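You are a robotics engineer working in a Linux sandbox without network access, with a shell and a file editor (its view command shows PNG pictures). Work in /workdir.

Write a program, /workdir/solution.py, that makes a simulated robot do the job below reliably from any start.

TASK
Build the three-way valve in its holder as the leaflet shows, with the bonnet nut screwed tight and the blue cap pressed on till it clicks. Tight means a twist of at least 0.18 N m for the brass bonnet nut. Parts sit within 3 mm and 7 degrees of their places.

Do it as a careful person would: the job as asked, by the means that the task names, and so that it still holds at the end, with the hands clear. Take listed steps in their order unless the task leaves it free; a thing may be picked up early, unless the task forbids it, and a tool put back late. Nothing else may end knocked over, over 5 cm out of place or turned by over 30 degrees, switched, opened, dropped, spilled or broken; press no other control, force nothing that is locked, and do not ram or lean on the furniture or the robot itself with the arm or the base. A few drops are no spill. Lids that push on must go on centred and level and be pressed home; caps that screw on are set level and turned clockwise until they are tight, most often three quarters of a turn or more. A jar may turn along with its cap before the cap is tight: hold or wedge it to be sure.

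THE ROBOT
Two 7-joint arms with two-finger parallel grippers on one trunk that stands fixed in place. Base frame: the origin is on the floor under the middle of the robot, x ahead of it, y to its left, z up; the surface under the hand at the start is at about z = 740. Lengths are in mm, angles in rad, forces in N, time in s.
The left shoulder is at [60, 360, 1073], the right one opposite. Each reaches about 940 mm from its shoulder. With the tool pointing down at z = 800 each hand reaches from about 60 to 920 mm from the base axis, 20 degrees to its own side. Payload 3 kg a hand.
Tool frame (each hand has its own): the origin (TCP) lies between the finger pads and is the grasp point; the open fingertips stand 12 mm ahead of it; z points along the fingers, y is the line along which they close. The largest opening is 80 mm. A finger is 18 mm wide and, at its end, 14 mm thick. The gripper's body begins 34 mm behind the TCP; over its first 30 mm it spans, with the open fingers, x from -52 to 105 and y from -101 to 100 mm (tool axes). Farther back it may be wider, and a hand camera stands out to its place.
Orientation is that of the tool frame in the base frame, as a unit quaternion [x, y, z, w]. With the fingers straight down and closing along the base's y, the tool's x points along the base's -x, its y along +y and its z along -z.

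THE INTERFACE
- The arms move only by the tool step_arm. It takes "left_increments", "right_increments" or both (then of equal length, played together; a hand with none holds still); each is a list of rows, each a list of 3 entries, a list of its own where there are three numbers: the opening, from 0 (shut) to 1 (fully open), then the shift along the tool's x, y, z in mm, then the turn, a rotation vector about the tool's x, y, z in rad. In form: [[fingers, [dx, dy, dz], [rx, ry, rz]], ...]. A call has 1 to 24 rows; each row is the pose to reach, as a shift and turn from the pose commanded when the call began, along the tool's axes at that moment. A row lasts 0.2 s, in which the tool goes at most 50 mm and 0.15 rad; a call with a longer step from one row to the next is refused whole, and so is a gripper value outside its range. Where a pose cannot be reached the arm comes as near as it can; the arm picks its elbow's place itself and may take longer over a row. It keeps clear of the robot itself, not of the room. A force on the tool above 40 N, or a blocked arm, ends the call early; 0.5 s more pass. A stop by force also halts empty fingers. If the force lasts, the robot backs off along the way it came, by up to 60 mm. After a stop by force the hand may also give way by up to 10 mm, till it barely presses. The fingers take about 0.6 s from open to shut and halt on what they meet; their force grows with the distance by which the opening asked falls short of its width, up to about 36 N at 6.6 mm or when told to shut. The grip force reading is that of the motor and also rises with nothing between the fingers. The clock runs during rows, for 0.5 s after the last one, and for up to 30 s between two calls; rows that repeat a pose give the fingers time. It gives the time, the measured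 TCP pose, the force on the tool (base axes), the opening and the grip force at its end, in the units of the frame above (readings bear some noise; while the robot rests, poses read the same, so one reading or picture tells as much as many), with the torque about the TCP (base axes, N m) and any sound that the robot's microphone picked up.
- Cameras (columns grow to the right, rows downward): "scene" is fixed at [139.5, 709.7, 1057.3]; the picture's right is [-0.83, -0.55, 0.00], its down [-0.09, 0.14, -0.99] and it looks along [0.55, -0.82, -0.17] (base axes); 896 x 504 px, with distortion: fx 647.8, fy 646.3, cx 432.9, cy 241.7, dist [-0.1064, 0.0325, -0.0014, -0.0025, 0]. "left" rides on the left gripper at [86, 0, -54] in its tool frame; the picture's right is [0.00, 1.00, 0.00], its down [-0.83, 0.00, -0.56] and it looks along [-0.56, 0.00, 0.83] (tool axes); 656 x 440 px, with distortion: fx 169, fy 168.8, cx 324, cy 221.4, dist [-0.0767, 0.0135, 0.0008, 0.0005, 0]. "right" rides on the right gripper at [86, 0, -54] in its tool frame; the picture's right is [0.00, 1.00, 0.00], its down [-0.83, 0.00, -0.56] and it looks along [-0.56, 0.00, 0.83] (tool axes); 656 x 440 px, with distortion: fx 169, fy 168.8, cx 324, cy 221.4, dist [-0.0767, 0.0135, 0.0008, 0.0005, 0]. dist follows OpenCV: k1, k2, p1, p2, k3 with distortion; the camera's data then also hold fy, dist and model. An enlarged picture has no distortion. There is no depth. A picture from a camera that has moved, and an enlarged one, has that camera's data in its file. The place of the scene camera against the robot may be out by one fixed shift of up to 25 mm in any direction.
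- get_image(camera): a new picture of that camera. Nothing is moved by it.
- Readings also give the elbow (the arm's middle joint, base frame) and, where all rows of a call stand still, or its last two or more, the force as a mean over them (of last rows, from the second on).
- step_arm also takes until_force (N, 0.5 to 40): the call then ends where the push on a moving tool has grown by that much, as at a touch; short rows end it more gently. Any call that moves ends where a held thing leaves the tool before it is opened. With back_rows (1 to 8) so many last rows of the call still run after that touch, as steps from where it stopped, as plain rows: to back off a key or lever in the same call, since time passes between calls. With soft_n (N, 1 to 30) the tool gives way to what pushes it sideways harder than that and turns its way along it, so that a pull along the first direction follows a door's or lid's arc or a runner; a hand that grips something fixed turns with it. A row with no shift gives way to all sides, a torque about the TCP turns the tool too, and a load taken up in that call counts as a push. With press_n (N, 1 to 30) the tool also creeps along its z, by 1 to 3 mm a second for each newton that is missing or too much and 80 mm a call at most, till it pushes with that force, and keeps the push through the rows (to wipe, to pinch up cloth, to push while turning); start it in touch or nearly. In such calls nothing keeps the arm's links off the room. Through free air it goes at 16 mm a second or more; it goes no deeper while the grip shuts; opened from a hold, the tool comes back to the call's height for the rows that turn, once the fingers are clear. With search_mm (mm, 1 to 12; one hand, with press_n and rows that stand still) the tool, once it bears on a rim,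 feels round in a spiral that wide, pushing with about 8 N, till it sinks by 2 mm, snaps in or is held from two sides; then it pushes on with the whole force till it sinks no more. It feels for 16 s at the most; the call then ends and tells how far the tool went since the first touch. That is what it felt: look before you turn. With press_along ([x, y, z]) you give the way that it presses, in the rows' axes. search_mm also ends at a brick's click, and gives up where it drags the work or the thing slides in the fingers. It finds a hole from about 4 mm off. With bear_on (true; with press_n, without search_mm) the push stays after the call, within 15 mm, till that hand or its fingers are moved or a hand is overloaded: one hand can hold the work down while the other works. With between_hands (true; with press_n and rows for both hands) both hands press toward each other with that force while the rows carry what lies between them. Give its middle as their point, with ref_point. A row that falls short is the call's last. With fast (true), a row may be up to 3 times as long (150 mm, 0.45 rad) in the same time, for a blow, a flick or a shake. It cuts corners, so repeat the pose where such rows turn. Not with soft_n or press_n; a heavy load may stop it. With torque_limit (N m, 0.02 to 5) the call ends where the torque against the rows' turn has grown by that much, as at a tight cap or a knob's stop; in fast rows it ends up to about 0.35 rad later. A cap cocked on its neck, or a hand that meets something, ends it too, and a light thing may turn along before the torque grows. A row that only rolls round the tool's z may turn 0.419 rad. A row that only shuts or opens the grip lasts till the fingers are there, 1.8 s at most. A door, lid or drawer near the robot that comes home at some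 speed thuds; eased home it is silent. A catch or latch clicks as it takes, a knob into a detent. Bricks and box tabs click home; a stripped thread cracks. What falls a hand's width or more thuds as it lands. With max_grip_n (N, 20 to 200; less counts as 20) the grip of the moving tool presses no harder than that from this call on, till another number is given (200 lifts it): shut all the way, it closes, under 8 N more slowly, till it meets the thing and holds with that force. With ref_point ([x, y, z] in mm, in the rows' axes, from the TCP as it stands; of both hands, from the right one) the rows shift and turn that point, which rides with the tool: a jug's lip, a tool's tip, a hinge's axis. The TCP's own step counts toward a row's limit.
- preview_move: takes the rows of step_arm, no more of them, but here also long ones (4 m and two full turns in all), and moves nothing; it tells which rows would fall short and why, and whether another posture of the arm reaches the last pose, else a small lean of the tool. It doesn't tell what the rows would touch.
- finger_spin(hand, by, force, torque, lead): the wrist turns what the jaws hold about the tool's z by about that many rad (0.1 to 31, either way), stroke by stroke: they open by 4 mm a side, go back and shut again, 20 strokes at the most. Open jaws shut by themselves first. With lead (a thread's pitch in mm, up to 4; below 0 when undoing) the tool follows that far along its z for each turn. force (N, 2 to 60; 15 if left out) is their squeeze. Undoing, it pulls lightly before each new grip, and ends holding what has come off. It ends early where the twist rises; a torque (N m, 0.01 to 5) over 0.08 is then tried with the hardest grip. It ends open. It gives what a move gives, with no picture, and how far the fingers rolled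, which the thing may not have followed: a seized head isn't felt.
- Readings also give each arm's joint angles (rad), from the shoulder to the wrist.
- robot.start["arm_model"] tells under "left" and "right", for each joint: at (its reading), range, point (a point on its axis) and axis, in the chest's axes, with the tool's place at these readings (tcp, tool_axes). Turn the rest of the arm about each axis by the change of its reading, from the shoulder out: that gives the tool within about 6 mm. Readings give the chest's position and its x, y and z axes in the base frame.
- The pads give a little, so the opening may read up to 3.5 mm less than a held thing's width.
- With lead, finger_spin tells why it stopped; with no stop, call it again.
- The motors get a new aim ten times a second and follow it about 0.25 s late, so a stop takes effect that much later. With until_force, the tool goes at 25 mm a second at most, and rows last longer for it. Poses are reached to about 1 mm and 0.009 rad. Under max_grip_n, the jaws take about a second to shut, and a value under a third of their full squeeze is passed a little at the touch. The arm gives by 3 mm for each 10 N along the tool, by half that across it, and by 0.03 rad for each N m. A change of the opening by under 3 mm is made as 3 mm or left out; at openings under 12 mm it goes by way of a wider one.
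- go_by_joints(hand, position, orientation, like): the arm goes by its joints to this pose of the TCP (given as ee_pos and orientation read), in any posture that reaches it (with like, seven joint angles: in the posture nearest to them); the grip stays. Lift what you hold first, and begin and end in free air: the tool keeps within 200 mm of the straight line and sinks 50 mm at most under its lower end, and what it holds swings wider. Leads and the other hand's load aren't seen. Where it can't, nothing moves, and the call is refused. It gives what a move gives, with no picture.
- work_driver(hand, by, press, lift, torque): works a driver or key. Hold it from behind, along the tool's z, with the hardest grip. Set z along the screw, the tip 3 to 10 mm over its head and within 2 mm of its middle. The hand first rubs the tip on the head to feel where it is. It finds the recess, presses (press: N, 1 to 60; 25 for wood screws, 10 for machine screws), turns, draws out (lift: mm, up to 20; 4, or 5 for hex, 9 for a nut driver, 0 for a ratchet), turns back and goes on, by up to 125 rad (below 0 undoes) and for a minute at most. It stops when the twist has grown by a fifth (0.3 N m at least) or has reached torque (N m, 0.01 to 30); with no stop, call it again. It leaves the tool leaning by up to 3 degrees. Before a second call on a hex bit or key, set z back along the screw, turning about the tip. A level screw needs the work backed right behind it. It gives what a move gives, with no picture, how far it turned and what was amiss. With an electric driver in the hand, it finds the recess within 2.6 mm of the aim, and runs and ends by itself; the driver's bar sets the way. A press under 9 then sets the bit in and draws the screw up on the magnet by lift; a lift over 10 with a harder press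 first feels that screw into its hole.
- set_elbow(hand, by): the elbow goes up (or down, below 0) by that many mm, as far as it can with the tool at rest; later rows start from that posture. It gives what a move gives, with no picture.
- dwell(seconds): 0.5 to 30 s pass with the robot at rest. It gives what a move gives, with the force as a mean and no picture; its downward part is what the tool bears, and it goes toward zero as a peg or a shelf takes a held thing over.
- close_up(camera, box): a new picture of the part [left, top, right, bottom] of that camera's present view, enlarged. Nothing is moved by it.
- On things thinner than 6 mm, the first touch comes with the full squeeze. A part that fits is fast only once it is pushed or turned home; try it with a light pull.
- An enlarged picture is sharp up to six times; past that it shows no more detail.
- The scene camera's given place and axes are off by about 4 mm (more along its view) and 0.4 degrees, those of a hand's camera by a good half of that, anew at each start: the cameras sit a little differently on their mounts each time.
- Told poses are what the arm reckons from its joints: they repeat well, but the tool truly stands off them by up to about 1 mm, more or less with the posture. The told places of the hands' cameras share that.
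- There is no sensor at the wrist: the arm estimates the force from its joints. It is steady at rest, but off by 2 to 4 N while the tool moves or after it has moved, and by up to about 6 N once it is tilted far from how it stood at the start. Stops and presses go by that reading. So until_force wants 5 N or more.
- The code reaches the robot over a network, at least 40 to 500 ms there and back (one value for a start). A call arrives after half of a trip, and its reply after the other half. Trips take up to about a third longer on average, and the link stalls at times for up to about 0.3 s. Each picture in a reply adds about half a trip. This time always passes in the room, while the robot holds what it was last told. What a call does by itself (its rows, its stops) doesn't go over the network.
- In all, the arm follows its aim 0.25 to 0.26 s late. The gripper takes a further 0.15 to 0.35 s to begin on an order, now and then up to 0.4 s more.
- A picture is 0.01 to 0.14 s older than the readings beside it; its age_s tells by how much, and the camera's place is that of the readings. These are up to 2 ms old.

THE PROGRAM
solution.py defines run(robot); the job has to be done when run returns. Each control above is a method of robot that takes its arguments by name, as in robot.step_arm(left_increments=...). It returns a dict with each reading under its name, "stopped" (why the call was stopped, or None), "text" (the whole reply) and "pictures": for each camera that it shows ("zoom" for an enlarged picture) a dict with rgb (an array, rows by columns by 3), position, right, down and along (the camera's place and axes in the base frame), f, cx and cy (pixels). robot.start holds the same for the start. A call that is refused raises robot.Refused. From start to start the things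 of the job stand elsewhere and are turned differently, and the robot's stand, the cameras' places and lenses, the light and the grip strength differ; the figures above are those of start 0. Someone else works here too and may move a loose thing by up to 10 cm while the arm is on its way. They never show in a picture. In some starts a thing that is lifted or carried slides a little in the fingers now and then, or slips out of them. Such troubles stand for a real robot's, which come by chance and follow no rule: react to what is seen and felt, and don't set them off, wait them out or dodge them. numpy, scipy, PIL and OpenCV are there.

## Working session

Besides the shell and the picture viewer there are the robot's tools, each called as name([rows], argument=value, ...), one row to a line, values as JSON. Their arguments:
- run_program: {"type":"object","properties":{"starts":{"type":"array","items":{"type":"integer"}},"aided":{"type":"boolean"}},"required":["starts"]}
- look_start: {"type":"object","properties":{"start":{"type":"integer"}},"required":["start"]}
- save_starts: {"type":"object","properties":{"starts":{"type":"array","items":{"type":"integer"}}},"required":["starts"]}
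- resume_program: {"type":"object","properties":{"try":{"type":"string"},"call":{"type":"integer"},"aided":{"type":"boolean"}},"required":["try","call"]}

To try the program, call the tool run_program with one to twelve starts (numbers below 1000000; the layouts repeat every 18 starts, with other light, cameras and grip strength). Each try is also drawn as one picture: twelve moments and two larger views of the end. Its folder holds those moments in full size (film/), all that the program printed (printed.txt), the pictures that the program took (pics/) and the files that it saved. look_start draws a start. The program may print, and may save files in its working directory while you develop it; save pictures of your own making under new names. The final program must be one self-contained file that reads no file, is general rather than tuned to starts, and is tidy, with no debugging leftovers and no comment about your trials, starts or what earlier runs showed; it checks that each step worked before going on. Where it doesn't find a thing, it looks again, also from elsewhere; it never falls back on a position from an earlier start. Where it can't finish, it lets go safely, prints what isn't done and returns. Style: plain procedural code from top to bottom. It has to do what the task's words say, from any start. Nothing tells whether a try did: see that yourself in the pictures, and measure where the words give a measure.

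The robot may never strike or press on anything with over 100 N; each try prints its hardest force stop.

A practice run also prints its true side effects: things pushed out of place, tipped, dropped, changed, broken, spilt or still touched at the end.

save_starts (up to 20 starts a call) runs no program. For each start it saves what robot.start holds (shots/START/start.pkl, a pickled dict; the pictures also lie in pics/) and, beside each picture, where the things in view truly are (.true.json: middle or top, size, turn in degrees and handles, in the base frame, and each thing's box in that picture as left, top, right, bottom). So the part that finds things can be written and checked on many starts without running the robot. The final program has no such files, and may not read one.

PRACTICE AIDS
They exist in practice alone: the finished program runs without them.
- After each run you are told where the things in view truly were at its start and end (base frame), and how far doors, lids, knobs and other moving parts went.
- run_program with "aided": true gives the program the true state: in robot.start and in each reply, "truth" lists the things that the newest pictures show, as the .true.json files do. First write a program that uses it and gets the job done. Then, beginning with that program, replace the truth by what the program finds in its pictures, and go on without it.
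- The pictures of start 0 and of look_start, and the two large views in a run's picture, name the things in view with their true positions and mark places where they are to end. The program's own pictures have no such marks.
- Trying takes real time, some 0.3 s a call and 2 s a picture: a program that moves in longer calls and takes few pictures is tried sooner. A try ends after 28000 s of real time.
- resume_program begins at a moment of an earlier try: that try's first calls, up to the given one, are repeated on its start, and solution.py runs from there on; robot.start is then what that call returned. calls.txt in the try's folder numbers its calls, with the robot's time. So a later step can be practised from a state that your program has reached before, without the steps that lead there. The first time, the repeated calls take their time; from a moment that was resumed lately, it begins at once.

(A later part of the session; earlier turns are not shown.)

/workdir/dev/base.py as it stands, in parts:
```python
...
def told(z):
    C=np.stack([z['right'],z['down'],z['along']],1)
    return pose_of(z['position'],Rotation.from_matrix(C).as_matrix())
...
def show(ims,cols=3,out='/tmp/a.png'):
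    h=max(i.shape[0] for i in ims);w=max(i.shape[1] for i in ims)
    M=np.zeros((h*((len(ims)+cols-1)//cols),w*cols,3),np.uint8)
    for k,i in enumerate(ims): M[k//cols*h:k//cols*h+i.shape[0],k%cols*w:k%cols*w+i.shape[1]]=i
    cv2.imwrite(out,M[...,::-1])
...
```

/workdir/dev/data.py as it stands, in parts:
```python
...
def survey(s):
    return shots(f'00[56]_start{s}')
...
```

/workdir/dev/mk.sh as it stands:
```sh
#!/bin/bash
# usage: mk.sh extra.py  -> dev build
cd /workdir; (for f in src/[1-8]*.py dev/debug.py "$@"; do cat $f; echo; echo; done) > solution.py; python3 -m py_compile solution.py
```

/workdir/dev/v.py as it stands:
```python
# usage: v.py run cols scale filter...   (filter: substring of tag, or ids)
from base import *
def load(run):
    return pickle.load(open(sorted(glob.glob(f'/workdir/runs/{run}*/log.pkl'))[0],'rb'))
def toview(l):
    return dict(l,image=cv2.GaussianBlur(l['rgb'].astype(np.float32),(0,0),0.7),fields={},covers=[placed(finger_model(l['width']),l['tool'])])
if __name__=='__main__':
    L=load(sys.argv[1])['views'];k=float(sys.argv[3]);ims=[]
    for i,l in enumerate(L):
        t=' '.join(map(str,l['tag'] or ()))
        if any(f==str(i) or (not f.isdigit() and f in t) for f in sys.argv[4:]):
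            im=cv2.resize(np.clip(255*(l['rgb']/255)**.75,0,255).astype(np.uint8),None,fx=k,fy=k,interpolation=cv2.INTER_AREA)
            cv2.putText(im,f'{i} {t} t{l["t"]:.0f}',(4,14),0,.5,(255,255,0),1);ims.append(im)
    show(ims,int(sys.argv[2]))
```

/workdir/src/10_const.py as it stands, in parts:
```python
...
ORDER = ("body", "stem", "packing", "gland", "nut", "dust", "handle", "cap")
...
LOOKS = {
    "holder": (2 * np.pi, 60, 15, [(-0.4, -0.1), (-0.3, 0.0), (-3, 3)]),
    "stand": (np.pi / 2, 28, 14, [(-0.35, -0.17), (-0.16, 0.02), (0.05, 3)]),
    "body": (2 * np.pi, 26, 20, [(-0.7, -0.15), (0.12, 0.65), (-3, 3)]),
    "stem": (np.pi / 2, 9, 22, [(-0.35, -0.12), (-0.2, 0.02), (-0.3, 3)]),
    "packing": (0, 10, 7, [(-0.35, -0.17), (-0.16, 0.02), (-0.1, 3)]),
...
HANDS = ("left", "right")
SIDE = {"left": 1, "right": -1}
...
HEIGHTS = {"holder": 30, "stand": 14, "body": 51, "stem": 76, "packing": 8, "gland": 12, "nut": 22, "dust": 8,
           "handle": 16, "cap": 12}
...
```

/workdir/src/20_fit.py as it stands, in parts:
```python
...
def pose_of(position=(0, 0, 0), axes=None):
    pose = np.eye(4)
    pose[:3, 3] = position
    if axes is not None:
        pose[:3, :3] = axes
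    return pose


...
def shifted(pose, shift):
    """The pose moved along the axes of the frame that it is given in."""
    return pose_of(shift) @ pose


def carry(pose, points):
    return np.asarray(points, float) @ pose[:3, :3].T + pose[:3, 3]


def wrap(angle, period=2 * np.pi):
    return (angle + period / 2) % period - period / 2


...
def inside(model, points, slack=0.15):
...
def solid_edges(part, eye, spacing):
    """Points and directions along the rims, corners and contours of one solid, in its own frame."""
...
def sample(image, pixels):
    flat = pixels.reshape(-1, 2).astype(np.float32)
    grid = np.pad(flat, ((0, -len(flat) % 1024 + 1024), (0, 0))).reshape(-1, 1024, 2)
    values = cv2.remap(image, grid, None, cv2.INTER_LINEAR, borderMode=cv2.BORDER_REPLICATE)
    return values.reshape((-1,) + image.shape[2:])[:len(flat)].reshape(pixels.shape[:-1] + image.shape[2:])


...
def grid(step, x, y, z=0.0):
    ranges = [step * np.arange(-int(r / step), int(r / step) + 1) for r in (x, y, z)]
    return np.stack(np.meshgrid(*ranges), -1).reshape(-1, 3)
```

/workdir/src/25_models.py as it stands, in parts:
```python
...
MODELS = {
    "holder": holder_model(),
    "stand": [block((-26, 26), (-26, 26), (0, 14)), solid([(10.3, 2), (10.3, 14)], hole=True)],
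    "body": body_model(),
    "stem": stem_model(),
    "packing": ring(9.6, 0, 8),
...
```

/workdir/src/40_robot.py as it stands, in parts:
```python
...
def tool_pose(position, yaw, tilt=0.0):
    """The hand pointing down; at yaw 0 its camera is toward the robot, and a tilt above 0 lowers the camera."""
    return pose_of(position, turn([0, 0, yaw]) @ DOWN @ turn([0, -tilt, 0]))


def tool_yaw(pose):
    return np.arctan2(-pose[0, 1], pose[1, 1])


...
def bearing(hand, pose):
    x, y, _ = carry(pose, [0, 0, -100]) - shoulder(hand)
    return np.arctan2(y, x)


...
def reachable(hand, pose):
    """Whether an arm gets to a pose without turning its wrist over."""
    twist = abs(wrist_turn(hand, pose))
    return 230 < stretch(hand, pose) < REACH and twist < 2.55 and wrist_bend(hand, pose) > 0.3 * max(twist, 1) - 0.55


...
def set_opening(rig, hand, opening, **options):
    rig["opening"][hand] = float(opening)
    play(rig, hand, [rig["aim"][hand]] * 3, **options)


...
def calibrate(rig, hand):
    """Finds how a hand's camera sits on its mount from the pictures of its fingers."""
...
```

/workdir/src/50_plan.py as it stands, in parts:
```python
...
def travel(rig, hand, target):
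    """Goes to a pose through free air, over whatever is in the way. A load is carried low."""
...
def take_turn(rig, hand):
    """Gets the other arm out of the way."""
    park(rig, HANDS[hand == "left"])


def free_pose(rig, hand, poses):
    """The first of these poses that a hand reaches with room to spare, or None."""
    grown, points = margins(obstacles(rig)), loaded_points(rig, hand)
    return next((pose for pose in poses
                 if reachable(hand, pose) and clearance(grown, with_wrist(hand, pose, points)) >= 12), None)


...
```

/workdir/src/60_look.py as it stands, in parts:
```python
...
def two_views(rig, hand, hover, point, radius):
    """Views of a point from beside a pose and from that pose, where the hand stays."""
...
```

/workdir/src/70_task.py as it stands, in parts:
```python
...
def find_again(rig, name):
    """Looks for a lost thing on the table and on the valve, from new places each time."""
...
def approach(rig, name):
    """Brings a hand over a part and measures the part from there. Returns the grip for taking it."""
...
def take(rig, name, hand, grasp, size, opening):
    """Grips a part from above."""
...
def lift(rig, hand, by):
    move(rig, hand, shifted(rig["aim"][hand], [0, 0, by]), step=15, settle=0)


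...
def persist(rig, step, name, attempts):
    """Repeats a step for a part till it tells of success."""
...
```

View /tmp/a.png

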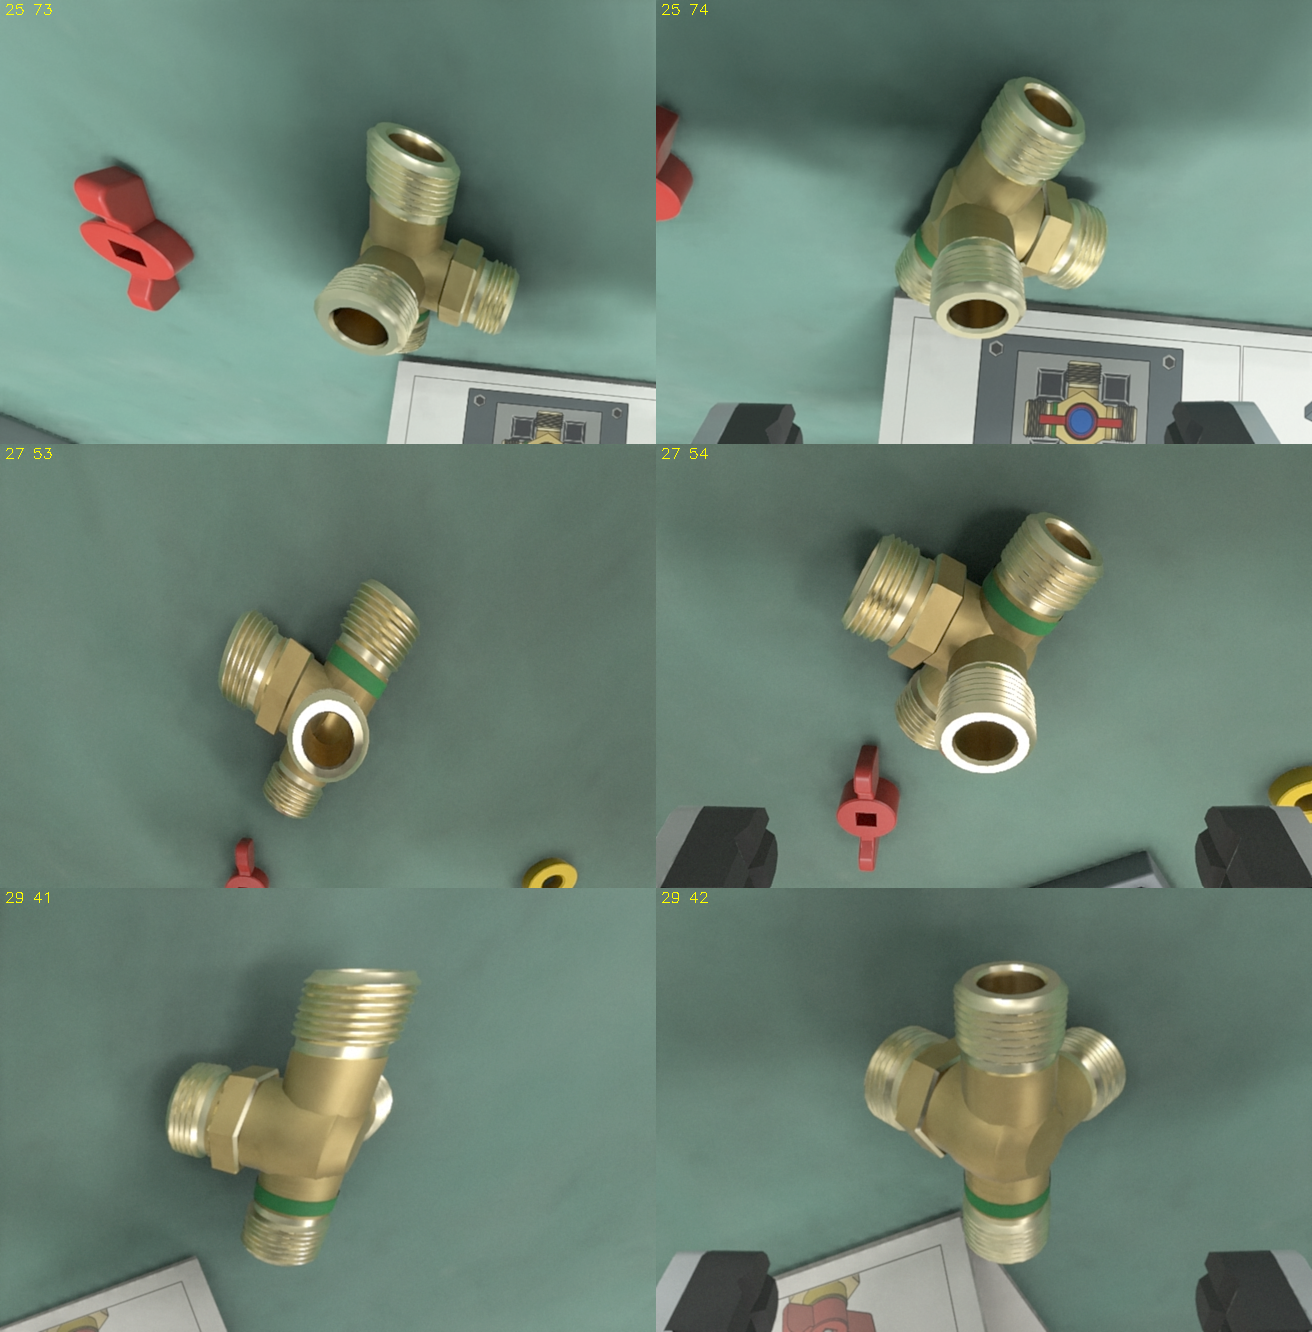

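```bash
cd /workdir/dev; cat > h1.py <<'E'
from v import *
from scipy.spatial import ConvexHull
for name in ORDER:
    M=MODELS[name]
    G=grid(1.0,40,40,40)+[0,0,40.3]
    ins=inside(M,G,0);com=G[ins].mean(0)
    pts=np.vstack([carry(p['pose'],solid_edges(p,np.array([0,0,999]),0.7)[0]) for p in M if not p['hole']])
    # support function over directions: height of the centre of mass
    n=20000;k=np.arange(n)+.5;z=1-2*k/n;ph=k*np.pi*(3-5**.5);D=np.stack([np.sqrt(1-z*z)*np.cos(ph),np.sqrt(1-z*z)*np.sin(ph),z],1)
    H=pts[ConvexHull(pts).vertices]
    h=((com-H)@D.T).max(0)   # D is 'up' in the part frame
    from scipy.spatial import cKDTree
    nb=cKDTree(D).query(D,25)[1]
    nxt=nb[np.arange(n),h[nb].argmin(1)]
    for _ in range(12): nxt=nxt[nxt]
    u,c=np.unique(nxt,return_counts=True)
    out={}
    for i,cc in zip(u,c):
        tip=np.degrees(np.arccos(D[i,2]));az=np.degrees(np.arctan2(D[i,1],D[i,0]))
        spin=wrap(np.radians(180-az),LOOKS[name][0]) if LOOKS[name][0] and 5<tip<175 else 0
        key=(int(round(np.degrees(spin)/6)*6),int(round(tip/3)*3))
        o=out.setdefault(key,[0,round(np.degrees(spin)),round(tip),round(h[i],1)]);o[0]+=cc/n
    print(name,'com',com.round(1),[(o[1],o[2],float(o[3]),round(float(o[0]),3)) for o in sorted(out.values(),reverse=True) if o[0]>.003])
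E
python3 h1.py
```

```text
body com [ 0.  -4.2 16.4] [(0, 1, 16.5, 0.288), (135, 122, 26.4, 0.159), (45, 122, 26.3, 0.156), (-85, 86, 19.2, 0.143), (-93, 86, 19.1, 0.143), (0, 179, 34.2, 0.027), (90, 91, 33.9, 0.019), (1, 90, 38.0, 0.013), (180, 91, 38.1, 0.013), (45, 78, 31.4, 0.01), (-21, 130, 32.6, 0.009), (94, 132, 28.8, 0.007), (-158, 130, 32.5, 0.007), (135, 72, 31.5, 0.006)]
stem com [ 0.   0.  22.2] [(-31, 90, 9.6, 0.087), (39, 90, 9.6, 0.083), (-41, 90, 9.6, 0.076), (44, 90, 9.6, 0.057), (-19, 90, 9.6, 0.056), (29, 90, 9.6, 0.051), (-4, 90, 9.6, 0.05), (24, 90, 9.6, 0.048), (-8, 97, 9.6, 0.045), (-36, 90, 9.6, 0.043), (0, 1, 21.8, 0.042), (4, 97, 9.6, 0.042), (18, 90, 9.6, 0.04), (-13, 97, 9.6, 0.039), (6, 90, 9.6, 0.039), (11, 90, 9.6, 0.038), (-24, 90, 9.6, 0.036), (15, 97, 9.6, 0.028), (-12, 90, 9.6, 0.024), (19, 97, 9.6, 0.019), (1, 90, 9.6, 0.018), (-1, 97, 9.6, 0.016), (25, 96, 9.6, 0.009), (-25, 97, 9.6, 0.008), (-21, 97, 9.6, 0.006)]
packing com [0.  0.  3.8] [(0, 90, 9.6, 0.35), (0, 1, 3.6, 0.33), (0, 179, 4.3, 0.32)]
gland com [0.  0.  6.6] [(0, 1, 6.7, 0.412), (0, 179, 5.5, 0.325), (0, 90, 13.0, 0.263)]
nut com [ 0.   0.  12.9] [(1, 90, 17.2, 0.479), (0, 179, 9.3, 0.312), (0, 1, 13.1, 0.202), (0, 53, 21.3, 0.004), (-29, 90, 19.6, 0.004)]
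dust com [0.  0.  3.8] [(0, 1, 3.6, 0.361), (0, 179, 4.3, 0.353), (0, 90, 12.0, 0.287)]
handle com [0.  0.  6.4] [(0, 1, 6.2, 0.308), (-89, 155, 9.7, 0.218), (76, 90, 11.0, 0.088), (74, 90, 11.0, 0.078), (-76, 90, 11.0, 0.074), (-74, 90, 11.0, 0.071), (0, 179, 9.4, 0.05), (-86, 90, 11.0, 0.025), (0, 177, 9.5, 0.019), (84, 90, 11.0, 0.018), (0, 82, 27.1, 0.014), (-90, 168, 9.7, 0.01), (-90, 161, 9.7, 0.01), (88, 90, 11.0, 0.007), (89, 172, 9.7, 0.006), (90, 162, 9.8, 0.004)]
cap com [0.  0.  5.8] [(0, 90, 9.0, 0.469), (0, 1, 5.9, 0.23), (0, 179, 6.3, 0.18), (0, 123, 9.7, 0.121)]
```

```bash
cd /workdir; cat dev/data.py | head -30; cat > dev/x_tumble.py <<'E'
RNG = np.random.default_rng()
NAMES = {"green-marked valve body": "body", "steel valve stem": "stem", "white packing ring": "packing", "black steel gland": "gland", "yellow dust ring": "dust", "red wing handle": "handle", "brass bonnet nut": "nut", "blue stem cap": "cap"}
def toss(rig, name):
    find_again(rig, name)
    grip = approach(rig, name); hand = grip[0]
    take(rig, name, *grip); lift(rig, hand, 28)
    pose = rig["aim"][hand]
    for _ in range(200):
        a = RNG.uniform(0.6, 1.3) * RNG.choice([-1, 1])
        xy = pose[:2, 3] * [.6, 1] + [210, 0] + RNG.uniform(-40, 40, 2)
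        goal = tool_pose([*xy, RNG.uniform(860, 930)], tool_yaw(pose) + RNG.uniform(-.5, .5), a)
        if reachable(hand, goal) and free_pose(rig, hand, [goal]) is not None and np.linalg.norm(xy - rig['poses']['holder'][:2, 3]) > 150: break
    else:
        goal = shifted(pose, [0, 0, 90])
    travel(rig, hand, goal)
    rig["held"][hand] = None
    set_opening(rig, hand, 80)
    print('NOTE dropped', name, 'from', goal[:3, 3].round(), round(a, 2))
    travel(rig, hand, tool_pose([*goal[:2, 3], 980], 0))
    return True
def build(rig):
    for hand in HANDS:
        travel(rig, hand, tool_pose([480, 210 * SIDE[hand], 1000], 0))
        calibrate(rig, hand)
    survey(rig, list(LOOKS))
    for name in ORDER[::-1]:
        persist(rig, toss, name, 2)
    rig['tag'] = ('survey',)
    survey(rig, ['stand'])
    truth = {}
    for cam in ('scene', 'left', 'right'):
        for t in rig['robot'].get_image(camera=cam)['truth']:
            if t['name'] in NAMES: truth[NAMES[t['name']]] = t
    rig['aim']['truth'] = truth
    for name, t in truth.items():
        c = np.array(t['centre'])
        hand = 'left' if c[1] > 0 else 'right'
        try:
            take_turn(rig, hand)
            rig['opening'][hand] = 80.0
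            hover = free_pose(rig, hand, [tool_pose([c[0], c[1], z], bearing(hand, pose_of(c)), tilt) for z in (810 + 25 * (name == 'body'), 850, 900) for tilt in (0, .3, .5)])
            rig['tag'] = (name, 'tumbled')
            two_views(rig, hand, hover, c, max(LOOKS[name][1], HEIGHTS[name] / 2) + 30)
        except Exception as e: print('NOTE', name, e)
E
dev/mk.sh dev/x_tumble.py; python3 - <<'E'
import json,glob
print(json.load(open(glob.glob('/workdir/shots/0/**/*scene*.true.json',recursive=True)[0])).__repr__()[:500])
E
```

```text
import pickle,glob,json,numpy as np
def shots(run):
    return pickle.load(open(glob.glob(f'/workdir/runs/{run}/shots.pkl')[0],'rb'))
def survey(s):
    return shots(f'00[56]_start{s}')
KEY={'green-marked valve body':'body','steel valve stem':'stem','white packing ring':'packing','black steel gland':'gland','yellow dust ring':'dust','red wing handle':'handle','brass bonnet nut':'nut','blue stem cap':'cap','plug stand':'stand','leaflet':'leaflet'}
def truth(s):
    T={}
    for c in ['scene','left','right']:
        for t in json.load(open(f'/workdir/shots/{s%18}/pics/000_{c}.true.json'))['things']: T[KEY[t['name']]]=t
    return T
{'time_s': 0.0, 'things': [{'name': 'green-marked valve body', 'centre': [534.0, 86.0, 765.0], 'size': [76.0, 52.0, 51.0], 'yaw': 141.0, 'tilt': 0, 'foot_top_z': [740.0, 791.0], 'box': [432, 349, 485, 404]}, {'name': 'steel valve stem', 'centre': [804.0, 126.0, 778.0], 'size': [19.0, 19.0, 76.0], 'yaw': -88.0, 'tilt': 0, 'foot_top_z': [740.0, 816.0], 'box': [266, 306, 281, 361]}, {'name': 'white packing ring', 'centre': [766.0, 170.0, 744.0], 'size': [19.0, 19.0, 8.0], 'yaw': 7.0, 'tilt': 0, 'fo
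```

```bash
cd /workdir; python3 - <<'E'
p='/workdir/dev/x_tumble.py';s=open(p).read()
s=s.replace("""        for t in rig['robot'].get_image(camera=cam)['truth']:
""","""        T = rig['robot'].get_image(camera=cam)['truth']
        for t in T['things'] if isinstance(T, dict) else T:
""")
s=s.replace("    rig['aim']['truth'] = truth\n","    rig['aim']['truth'] = truth\n    print('NOTE', {n: (t['centre'], t['tilt']) for n, t in truth.items()})\n")
open(p,'w').write(s)
E
dev/mk.sh dev/x_tumble.py
```

```text
(no output)
```

run_program(starts=[2,6,11,13], aided=true)

```text
start 2: the program ran to its end; ended at 502 s after 231 calls; force stops 1, the hardest at 40 N; side effects: none; picture: runs/025_start2/film.png
truly, at the start (base frame, mm): green-marked valve body middle [447.0, 78.0, 765.0], turned -9.0 degrees; steel valve stem middle [656.0, 248.0, 778.0], turned -96.0 degrees; white packing ring middle [713.0, 95.0, 744.0], turned 50.0 degrees; black steel gland middle [744.0, 238.0, 746.0], turned 11.0 degrees; yellow dust ring middle [642.0, -104.0, 744.0], turned -165.0 degrees; red wing handle middle [521.0, -218.0, 748.0], turned -68.0 degrees; brass bonnet nut middle [329.0, -198.0, 751.0], turned -16.0 degrees; blue stem cap middle [405.0, -384.0, 746.0], turned -117.0 degrees; plug stand middle [600.0, 200.0, 747.0], turned -90.0 degrees
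truly, at the end (base frame, mm): green-marked valve body middle [501.0, 19.0, 758.0], turned -27.0 degrees; steel valve stem middle [551.0, 292.0, 750.0], turned -10.0 degrees; white packing ring middle [835.0, 77.0, 749.0], turned 101.0 degrees; black steel gland middle [533.0, 291.0, 746.0], turned 88.0 degrees; yellow dust ring middle [637.0, -108.0, 744.0], turned -165.0 degrees; red wing handle middle [427.0, -481.0, 751.0], turned -150.0 degrees; brass bonnet nut middle [357.0, -183.0, 757.0], turned 38.0 degrees; blue stem cap middle [419.0, -372.0, 746.0], turned -92.0 degrees; plug stand middle [601.0, 198.0, 747.0], turned -89.0 degrees
                                                                                                                                                                                                                                                                                                                                                                                                                                                                                                                                                                                                                                                                                                                                                                                                                                                                                                                                                                                                                                                                                                                                                                                                                                                                                                                                                                                                                                                                                                                                                                                                                                                                                                                                                                                                              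                                                                                                                                                                                                                                                                                                                                                                                                                                                                                                                                                                                                                                                                                                                                                                                    =

start 6: the program ran to its end; ended at 366 s after 151 calls; force stops 1, the hardest at 40 N; side effects: none; picture: runs/025_start6/film.png
truly, at the start (base frame, mm): green-marked valve body middle [414.0, 184.0, 765.0], turned -85.0 degrees; steel valve stem middle [679.0, 116.0, 778.0], turned -101.0 degrees; white packing ring middle [766.0, 139.0, 744.0], turned -162.0 degrees; black steel gland middle [557.0, 315.0, 746.0], turned 131.0 degrees; yellow dust ring middle [471.0, 29.0, 744.0], turned -68.0 degrees; red wing handle middle [666.0, -154.0, 748.0], turned 74.0 degrees; brass bonnet nut middle [589.0, -214.0, 751.0], turned 93.0 degrees; blue stem cap middle [596.0, -270.0, 746.0], turned 108.0 degrees; plug stand middle [600.0, 200.0, 747.0], turned -90.0 degrees; leaflet middle [900.0, -203.0, 873.0], turned -106.0 degrees
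truly, at the end (base frame, mm): green-marked valve body middle [479.0, 537.0, 766.0], turned 124.0 degrees; steel valve stem middle [594.0, 71.0, 750.0], turned -71.0 degrees; white packing ring middle [512.0, 142.0, 744.0], turned -61.0 degrees; black steel gland middle [363.0, 336.0, 746.0], turned 35.0 degrees; yellow dust ring middle [439.0, 53.0, 744.0], turned -69.0 degrees; red wing handle middle [667.0, -154.0, 748.0], turned 74.0 degrees; brass bonnet nut middle [558.0, -306.0, 751.0], turned -129.0 degrees; blue stem cap middle [519.0, -166.0, 746.0], turned 173.0 degrees; plug stand middle [600.0, 200.0, 747.0], turned -90.0 degrees
                                                                                                                                                                                                                                                                                                                                                                                                                                                                                                                                                                                                                                                                                                                                                                                                                                                                                                                                                                                                                                                                                                                                                                                                                                                                                                                                                                                                                                                                                                                                                                                                                                                                                                                                                                                                                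                                                                                                                                                                                                                                                                                                                                                                                                                                                                                                                                                                                                                                                                                                                                                                                  =

start 11: the program ran to its end; ended at 503 s after 236 calls; force stops 0; side effects: pv plug was dropped, not set down; pv body was dropped, not set down; pv bonnet was dropped, not set down; picture: runs/025_start11/film.png
truly, at the start (base frame, mm): green-marked valve body middle [730.0, 168.0, 765.0], turned -22.0 degrees; steel valve stem middle [528.0, 138.0, 778.0], turned 20.0 degrees; white packing ring middle [424.0, 37.0, 744.0], turned 121.0 degrees; black steel gland middle [693.0, -35.0, 746.0], turned 146.0 degrees; yellow dust ring middle [744.0, 24.0, 744.0], turned 169.0 degrees; red wing handle middle [629.0, -183.0, 748.0], turned -64.0 degrees; brass bonnet nut middle [462.0, -313.0, 751.0], turned 124.0 degrees; blue stem cap middle [430.0, -93.0, 746.0], turned -163.0 degrees; plug stand middle [600.0, 250.0, 747.0], turned -90.0 degrees
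truly, at the end (base frame, mm): green-marked valve body middle [487.0, 212.0, 765.0], turned -126.0 degrees; steel valve stem middle [522.0, 69.0, 752.0], turned 12.0 degrees; white packing ring middle [394.0, 25.0, 744.0], turned 135.0 degrees; black steel gland middle [693.0, -34.0, 746.0], turned 145.0 degrees; yellow dust ring middle [810.0, -78.0, 744.0], turned -34.0 degrees; red wing handle middle [630.0, -55.0, 751.0], turned 62.0 degrees; brass bonnet nut middle [562.0, -237.0, 751.0], turned 162.0 degrees; blue stem cap middle [446.0, 60.0, 749.0], turned -66.0 degrees; plug stand middle [600.0, 250.0, 747.0], turned -90.0 degrees
                                                                                                                                                                                                                                                                                                                                                                                                                                                                                                                                                                                                                                                                                                                                                                                                                                                                                                                                                                                                                                                                                                                                                                                                                                                                                                                                                                                                                                                                                                                                                                                                                                                                                                                                                                                                                   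                                                                                                                                                                                                                                                                                                                                                                                                                                                                                                                                                                                                                                                                                                                                                                               =

start 13: the program ran to its end; ended at 519 s after 220 calls; force stops 0; side effects: none; picture: runs/025_start13/film.png
truly, at the start (base frame, mm): green-marked valve body middle [746.0, 132.0, 765.0], turned 37.0 degrees; steel valve stem middle [477.0, 121.0, 778.0], turned -48.0 degrees; white packing ring middle [444.0, -52.0, 744.0], turned -101.0 degrees; black steel gland middle [478.0, 326.0, 746.0], turned 116.0 degrees; yellow dust ring middle [625.0, -297.0, 744.0], turned 126.0 degrees; red wing handle middle [465.0, -150.0, 748.0], turned 166.0 degrees; brass bonnet nut middle [749.0, 19.0, 751.0], turned 7.0 degrees; blue stem cap middle [743.0, -61.0, 746.0], turned 126.0 degrees; plug stand middle [650.0, 250.0, 747.0], turned -90.0 degrees
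truly, at the end (base frame, mm): green-marked valve body middle [553.0, 82.0, 766.0], turned 30.0 degrees; steel valve stem middle [466.0, 87.0, 750.0], turned -47.0 degrees; white packing ring middle [354.0, -125.0, 744.0], turned 81.0 degrees; black steel gland middle [420.0, 306.0, 746.0], turned 144.0 degrees; yellow dust ring middle [498.0, -358.0, 744.0], turned 90.0 degrees; red wing handle middle [374.0, -85.0, 748.0], turned -2.0 degrees; brass bonnet nut middle [748.0, 19.0, 751.0], turned 7.0 degrees; blue stem cap middle [743.0, -61.0, 746.0], turned 125.0 degrees; plug stand middle [650.0, 250.0, 747.0], turned -90.0 degrees
                                                                                                                                                                                                                                                                                                                                                                                                                                                                                                                                                                                                                                                                                                                                                                                                                                                                                                                                                                                                                                                                                                                                                                                                                                                                                                                                                                                                                                                                                                                                                                                                                                                                                                                                                                                                                       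                                                                                                                                                                                                                                                                                                                                                                                                                                                                                                                                                                                                                                                                                                                                                                           =
```

```bash
cd /workdir; for s in 2 6 11 13; do echo == $s; grep -E "NOTE|Mishap|SLIP|Error|force" runs/025_start$s/printed.txt | grep -v until_force | cut -c1-420; done
```

```text
== 2
NOTE dropped cap from [ 475. -394.  894.] -0.87
Mishap: the handle can't be seen or got at where it was thought to be.
NOTE dropped handle from [ 500. -246.  926.] 0.83
  t198 l  [497.3, -239.8, 980.0] F [-0.3, -0.8, -0.1] w 79.4 ['stops so far: 1, the hardest at 40 N', 'stopped in row 12 (left hand): the force on the tool passed its limit at 40 N (the reading']
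Mishap: the left arm was stopped on its way (stopped in row 12 (left hand): the force on the tool passed its limit at 40 N (the readings are from after the stop) (hand on the other arm); the commanded pose is now the measured one).
NOTE dropped dust from [ 643. -104.  871.] 0.97
NOTE dropped nut from [ 416. -209.  929.] -0.96
NOTE dropped gland from [651. 219. 910.] -0.9
NOTE dropped packing from [653.  75. 905.] 0.66
NOTE dropped stem from [585. 235. 887.] -1.21
NOTE dropped body from [498.  93. 867.] -1.06
NOTE {'body': ([501.0, 19.0, 758.0], 122), 'stem': ([551.0, 292.0, 750.0], 90), 'packing': ([835.0, 77.0, 749.0], 141), 'gland': ([533.0, 291.0, 746.0], 180), 'dust': ([637.0, -108.0, 744.0], 0), 'handle': ([427.0, -481.0, 751.0], 90), 'nut': ([357.0, -183.0, 757.0], 90), 'cap': ([419.0, -372.0, 746.0], 180)}
== 6
NOTE dropped cap from [ 578. -271.  890.] 0.61
NOTE dropped handle from [ 667. -155.  872.] 1.06
NOTE dropped dust from [456.  38. 875.] -1.19
NOTE dropped nut from [ 569. -253.  881.] 1.27
NOTE dropped gland from [530. 331. 883.] -0.7
NOTE dropped packing from [637. 112. 904.] -0.66
NOTE dropped stem from [596.  78. 923.] -0.95
NOTE dropped body from [462. 177. 930.] 0.6
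  t358 l  [487.8, 365.7, 1005.6] F [-0.2, 0.3, 1.0] w 80.0 ['stops so far: 1, the hardest at 40 N', 'stopped in row 5 (right hand): the force on the tool passed its limit at 40 N (the reading']
Not done: the left arm was stopped on its way (stopped in row 5 (right hand): the force on the tool passed its limit at 40 N (the readings are from after the stop) (hand on the other arm); the commanded pose is now the measured one). Still to go in: body, stem, packing, gland, nut, dust, handle, cap.
== 11
NOTE dropped cap from [ 429. -132.  890.] -1.16
NOTE dropped handle from [ 627. -160.  903.] -0.69
NOTE dropped dust from [696.   6. 865.] 0.66
NOTE dropped nut from [ 457. -326.  923.] 0.61
NOTE dropped gland from [692. -35. 875.] -0.94
Mishap: the fingers met something on their way to the packing.
NOTE dropped packing from [426.  57. 863.] -0.85
NOTE dropped stem from [498. 162. 900.] -1.01
NOTE dropped body from [665. 191. 913.] -0.63
NOTE {'body': ([487.0, 212.0, 765.0], 0), 'stem': ([522.0, 69.0, 752.0], 86), 'packing': ([394.0, 25.0, 744.0], 180), 'gland': ([693.0, -34.0, 746.0], 0), 'dust': ([810.0, -78.0, 744.0], 180), 'handle': ([630.0, -55.0, 751.0], 90), 'nut': ([562.0, -237.0, 751.0], 0), 'cap': ([446.0, 60.0, 749.0], 86)}
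== 13
NOTE dropped cap from [743. -63. 872.] 0.95
NOTE dropped handle from [ 473. -116.  880.] -0.73
NOTE dropped dust from [ 548. -335.  871.] -1.23
NOTE dropped nut from [748.  19. 879.] -1.09
NOTE dropped gland from [492. 345. 894.] -0.66
NOTE dropped packing from [440. -54. 904.] -0.91
NOTE dropped stem from [535. 148. 904.] 0.68
NOTE dropped body from [625. 151. 887.] -0.64
NOTE {'body': ([553.0, 82.0, 766.0], 90), 'stem': ([466.0, 87.0, 750.0], 90), 'packing': ([354.0, -125.0, 744.0], 180), 'gland': ([420.0, 306.0, 746.0], 0), 'dust': ([498.0, -358.0, 744.0], 180), 'handle': ([374.0, -85.0, 748.0], 153), 'nut': ([748.0, 19.0, 751.0], 0), 'cap': ([743.0, -61.0, 746.0], 0)}
```

```bash
cd /workdir/dev; python3 - <<'E'
from v import *
import glob
ims=[]
for s in (0,2,5,7):
    for c in ('right','left'):
        im=cv2.imread(f'/workdir/shots/{s}/pics/000_{c}.png')[...,::-1]; ims.append(cv2.resize(np.ascontiguousarray(im),None,fx=.55,fy=.55,interpolation=cv2.INTER_AREA))
show(ims,4)
E
```

```text
(no output)
```

View /tmp/a.png

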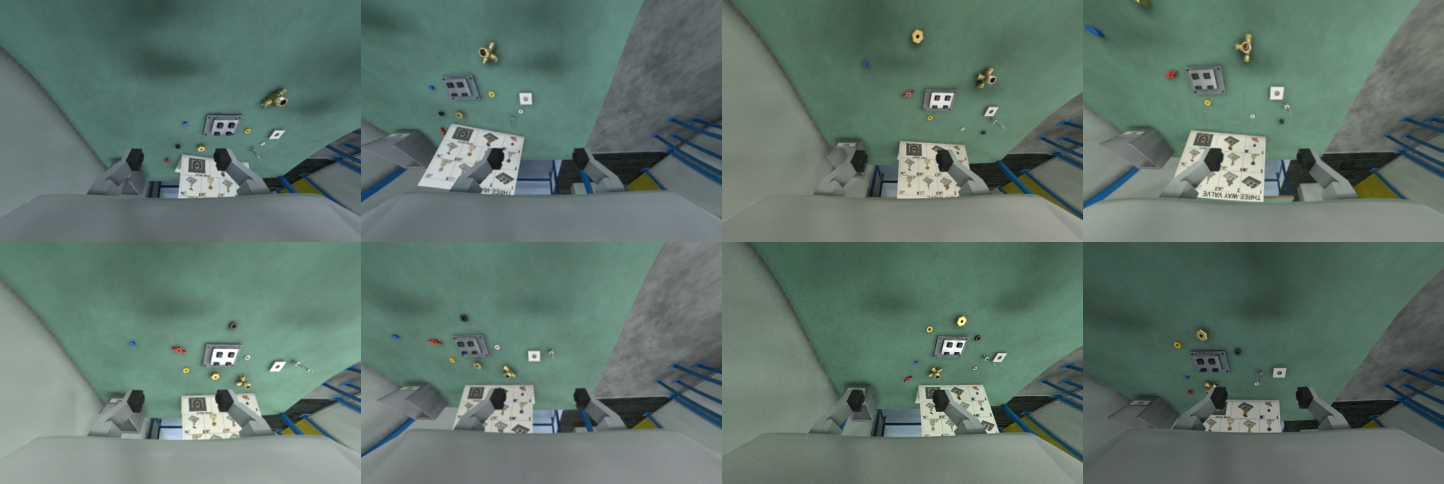

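```bash
cd /workdir/dev; python3 - <<'E'
from v import *
for s in range(18):
    S=pickle.load(open(f'/workdir/shots/{s}/start.pkl','rb'))
    out=[]
    for c,sg in (('right',-1),('left',1)):
        z=S['pictures'][c];P=told(z);im=np.log(z['rgb'].astype(float)+6)
        ys=sg*np.arange(300,1200,5.);row=[]
        for x in (400,600):
            loc=carry(np.linalg.inv(P),np.stack([0*ys+x,ys,0*ys+740],1));fl=loc[:,:2]/loc[:,2:];r=(fl**2).sum(1,keepdims=True)
            px=z['f']*fl*(1-.0767*r+.0135*r*r)+[z['cx'],z['cy']]
            v=sample(im.astype(np.float32),px);g=v[:,1]-v[:,0]
            ok=np.convolve(g>g[:20].mean()-.12,np.ones(9),'same')>2
            row.append(ys[np.argmin(ok[5:])+5] if not ok[5:].all() else None)
        out.append(row)
    print(s,[[float(v) if v else None for v in r] for r in out],S['right_elbow'],S['right_ee_pos'],S['left_ee_pos'])
E
```

```text
0 [[-745.0, -745.0], [580.0, 580.0]] [91.0, -348.1, 1398.0] [510.2, -257.1, 994.7] [640.6, 257.3, 1092.8]
1 [[None, -645.0], [680.0, 680.0]] [151.0, -328.9, 1385.1] [562.0, -184.7, 996.0] [610.9, 246.2, 1071.6]
2 [[-745.0, -745.0], [585.0, 585.0]] [32.0, -353.0, 1398.0] [487.4, -252.0, 1086.8] [566.1, 135.7, 1078.5]
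3 [[-795.0, None], [535.0, 540.0]] [109.0, -351.1, 1396.1] [567.8, -289.4, 1070.4] [559.4, 132.6, 1092.8]
4 [[-650.0, -650.0], [670.0, 675.0]] [70.9, -347.0, 1399.1] [501.2, -161.2, 1094.6] [554.9, 210.2, 1019.7]
5 [[None, -795.0], [530.0, 530.0]] [113.8, -352.1, 1395.1] [552.1, -300.3, 1015.6] [579.7, 174.7, 1063.3]
6 [[-750.0, -750.0], [585.0, 580.0]] [108.0, -345.0, 1395.9] [545.8, -244.5, 1034.6] [616.1, 221.2, 1061.5]
7 [[-595.0, -595.0], [730.0, 730.0]] [89.0, -343.1, 1398.0] [516.3, -162.1, 1079.0] [481.4, 273.3, 997.4]
8 [[-690.0, -690.0], [630.0, 625.0]] [8.8, -356.0, 1396.0] [464.6, -249.0, 1088.6] [533.7, 192.1, 1095.9]
9 [[-750.0, -750.0], [585.0, 585.0]] [93.9, -349.8, 1398.0] [548.3, -273.5, 1066.0] [531.3, 201.5, 1045.1]
10 [[-645.0, -645.0], [675.0, 680.0]] [100.9, -360.1, 1397.0] [558.0, -370.9, 1057.7] [553.0, 155.1, 1038.0]
11 [[-685.0, -685.0], [635.0, 630.0]] [128.9, -358.9, 1391.9] [597.2, -349.2, 1084.8] [533.9, 265.0, 1037.7]
12 [[-635.0, -635.0], [None, 685.0]] [134.1, -349.2, 1391.1] [573.6, -285.8, 1017.8] [590.3, 205.9, 1016.7]
13 [[-655.0, -695.0], [630.0, 635.0]] [185.0, -341.1, 1374.1] [635.0, -260.7, 1033.8] [629.8, 236.9, 1063.2]
14 [[-690.0, -685.0], [580.0, 630.0]] [16.9, -356.0, 1397.1] [445.4, -286.5, 1003.5] [648.3, 156.5, 1064.3]
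15 [[-615.0, -645.0], [685.0, 685.0]] [188.9, -335.0, 1372.0] [644.1, -231.9, 1058.8] [513.2, 330.0, 1099.4]
16 [[-695.0, -700.0], [640.0, 640.0]] [6.9, -354.8, 1395.1] [442.5, -333.2, 1007.0] [608.6, 189.2, 1049.5]
17 [[-745.0, -745.0], [545.0, 585.0]] [36.0, -352.1, 1399.2] [478.0, -219.0, 1068.7] [664.5, 180.9, 1083.6]
```

```bash
cd /workdir/dev; python3 - <<'E'
from v import *
ims=[]
for s in (2,11,13):
    L=load(f'025_start{s}')['views']
    for n in ORDER:
        ids=[i for i,l in enumerate(L) if l['tag']==(n,'tumbled')]
        if not ids: ims.append(np.zeros((9,9,3),np.uint8));continue
        im=np.clip(255*(L[ids[-1]]['rgb']/255)**.75,0,255).astype(np.uint8)[40:400,148:508]
        im=cv2.resize(im,None,fx=.66,fy=.66,interpolation=cv2.INTER_AREA);cv2.putText(im,f'{s} {n}',(4,14),0,.5,(255,255,0),1);ims.append(im)
show(ims,8)
E
```

```text
(no output)
```

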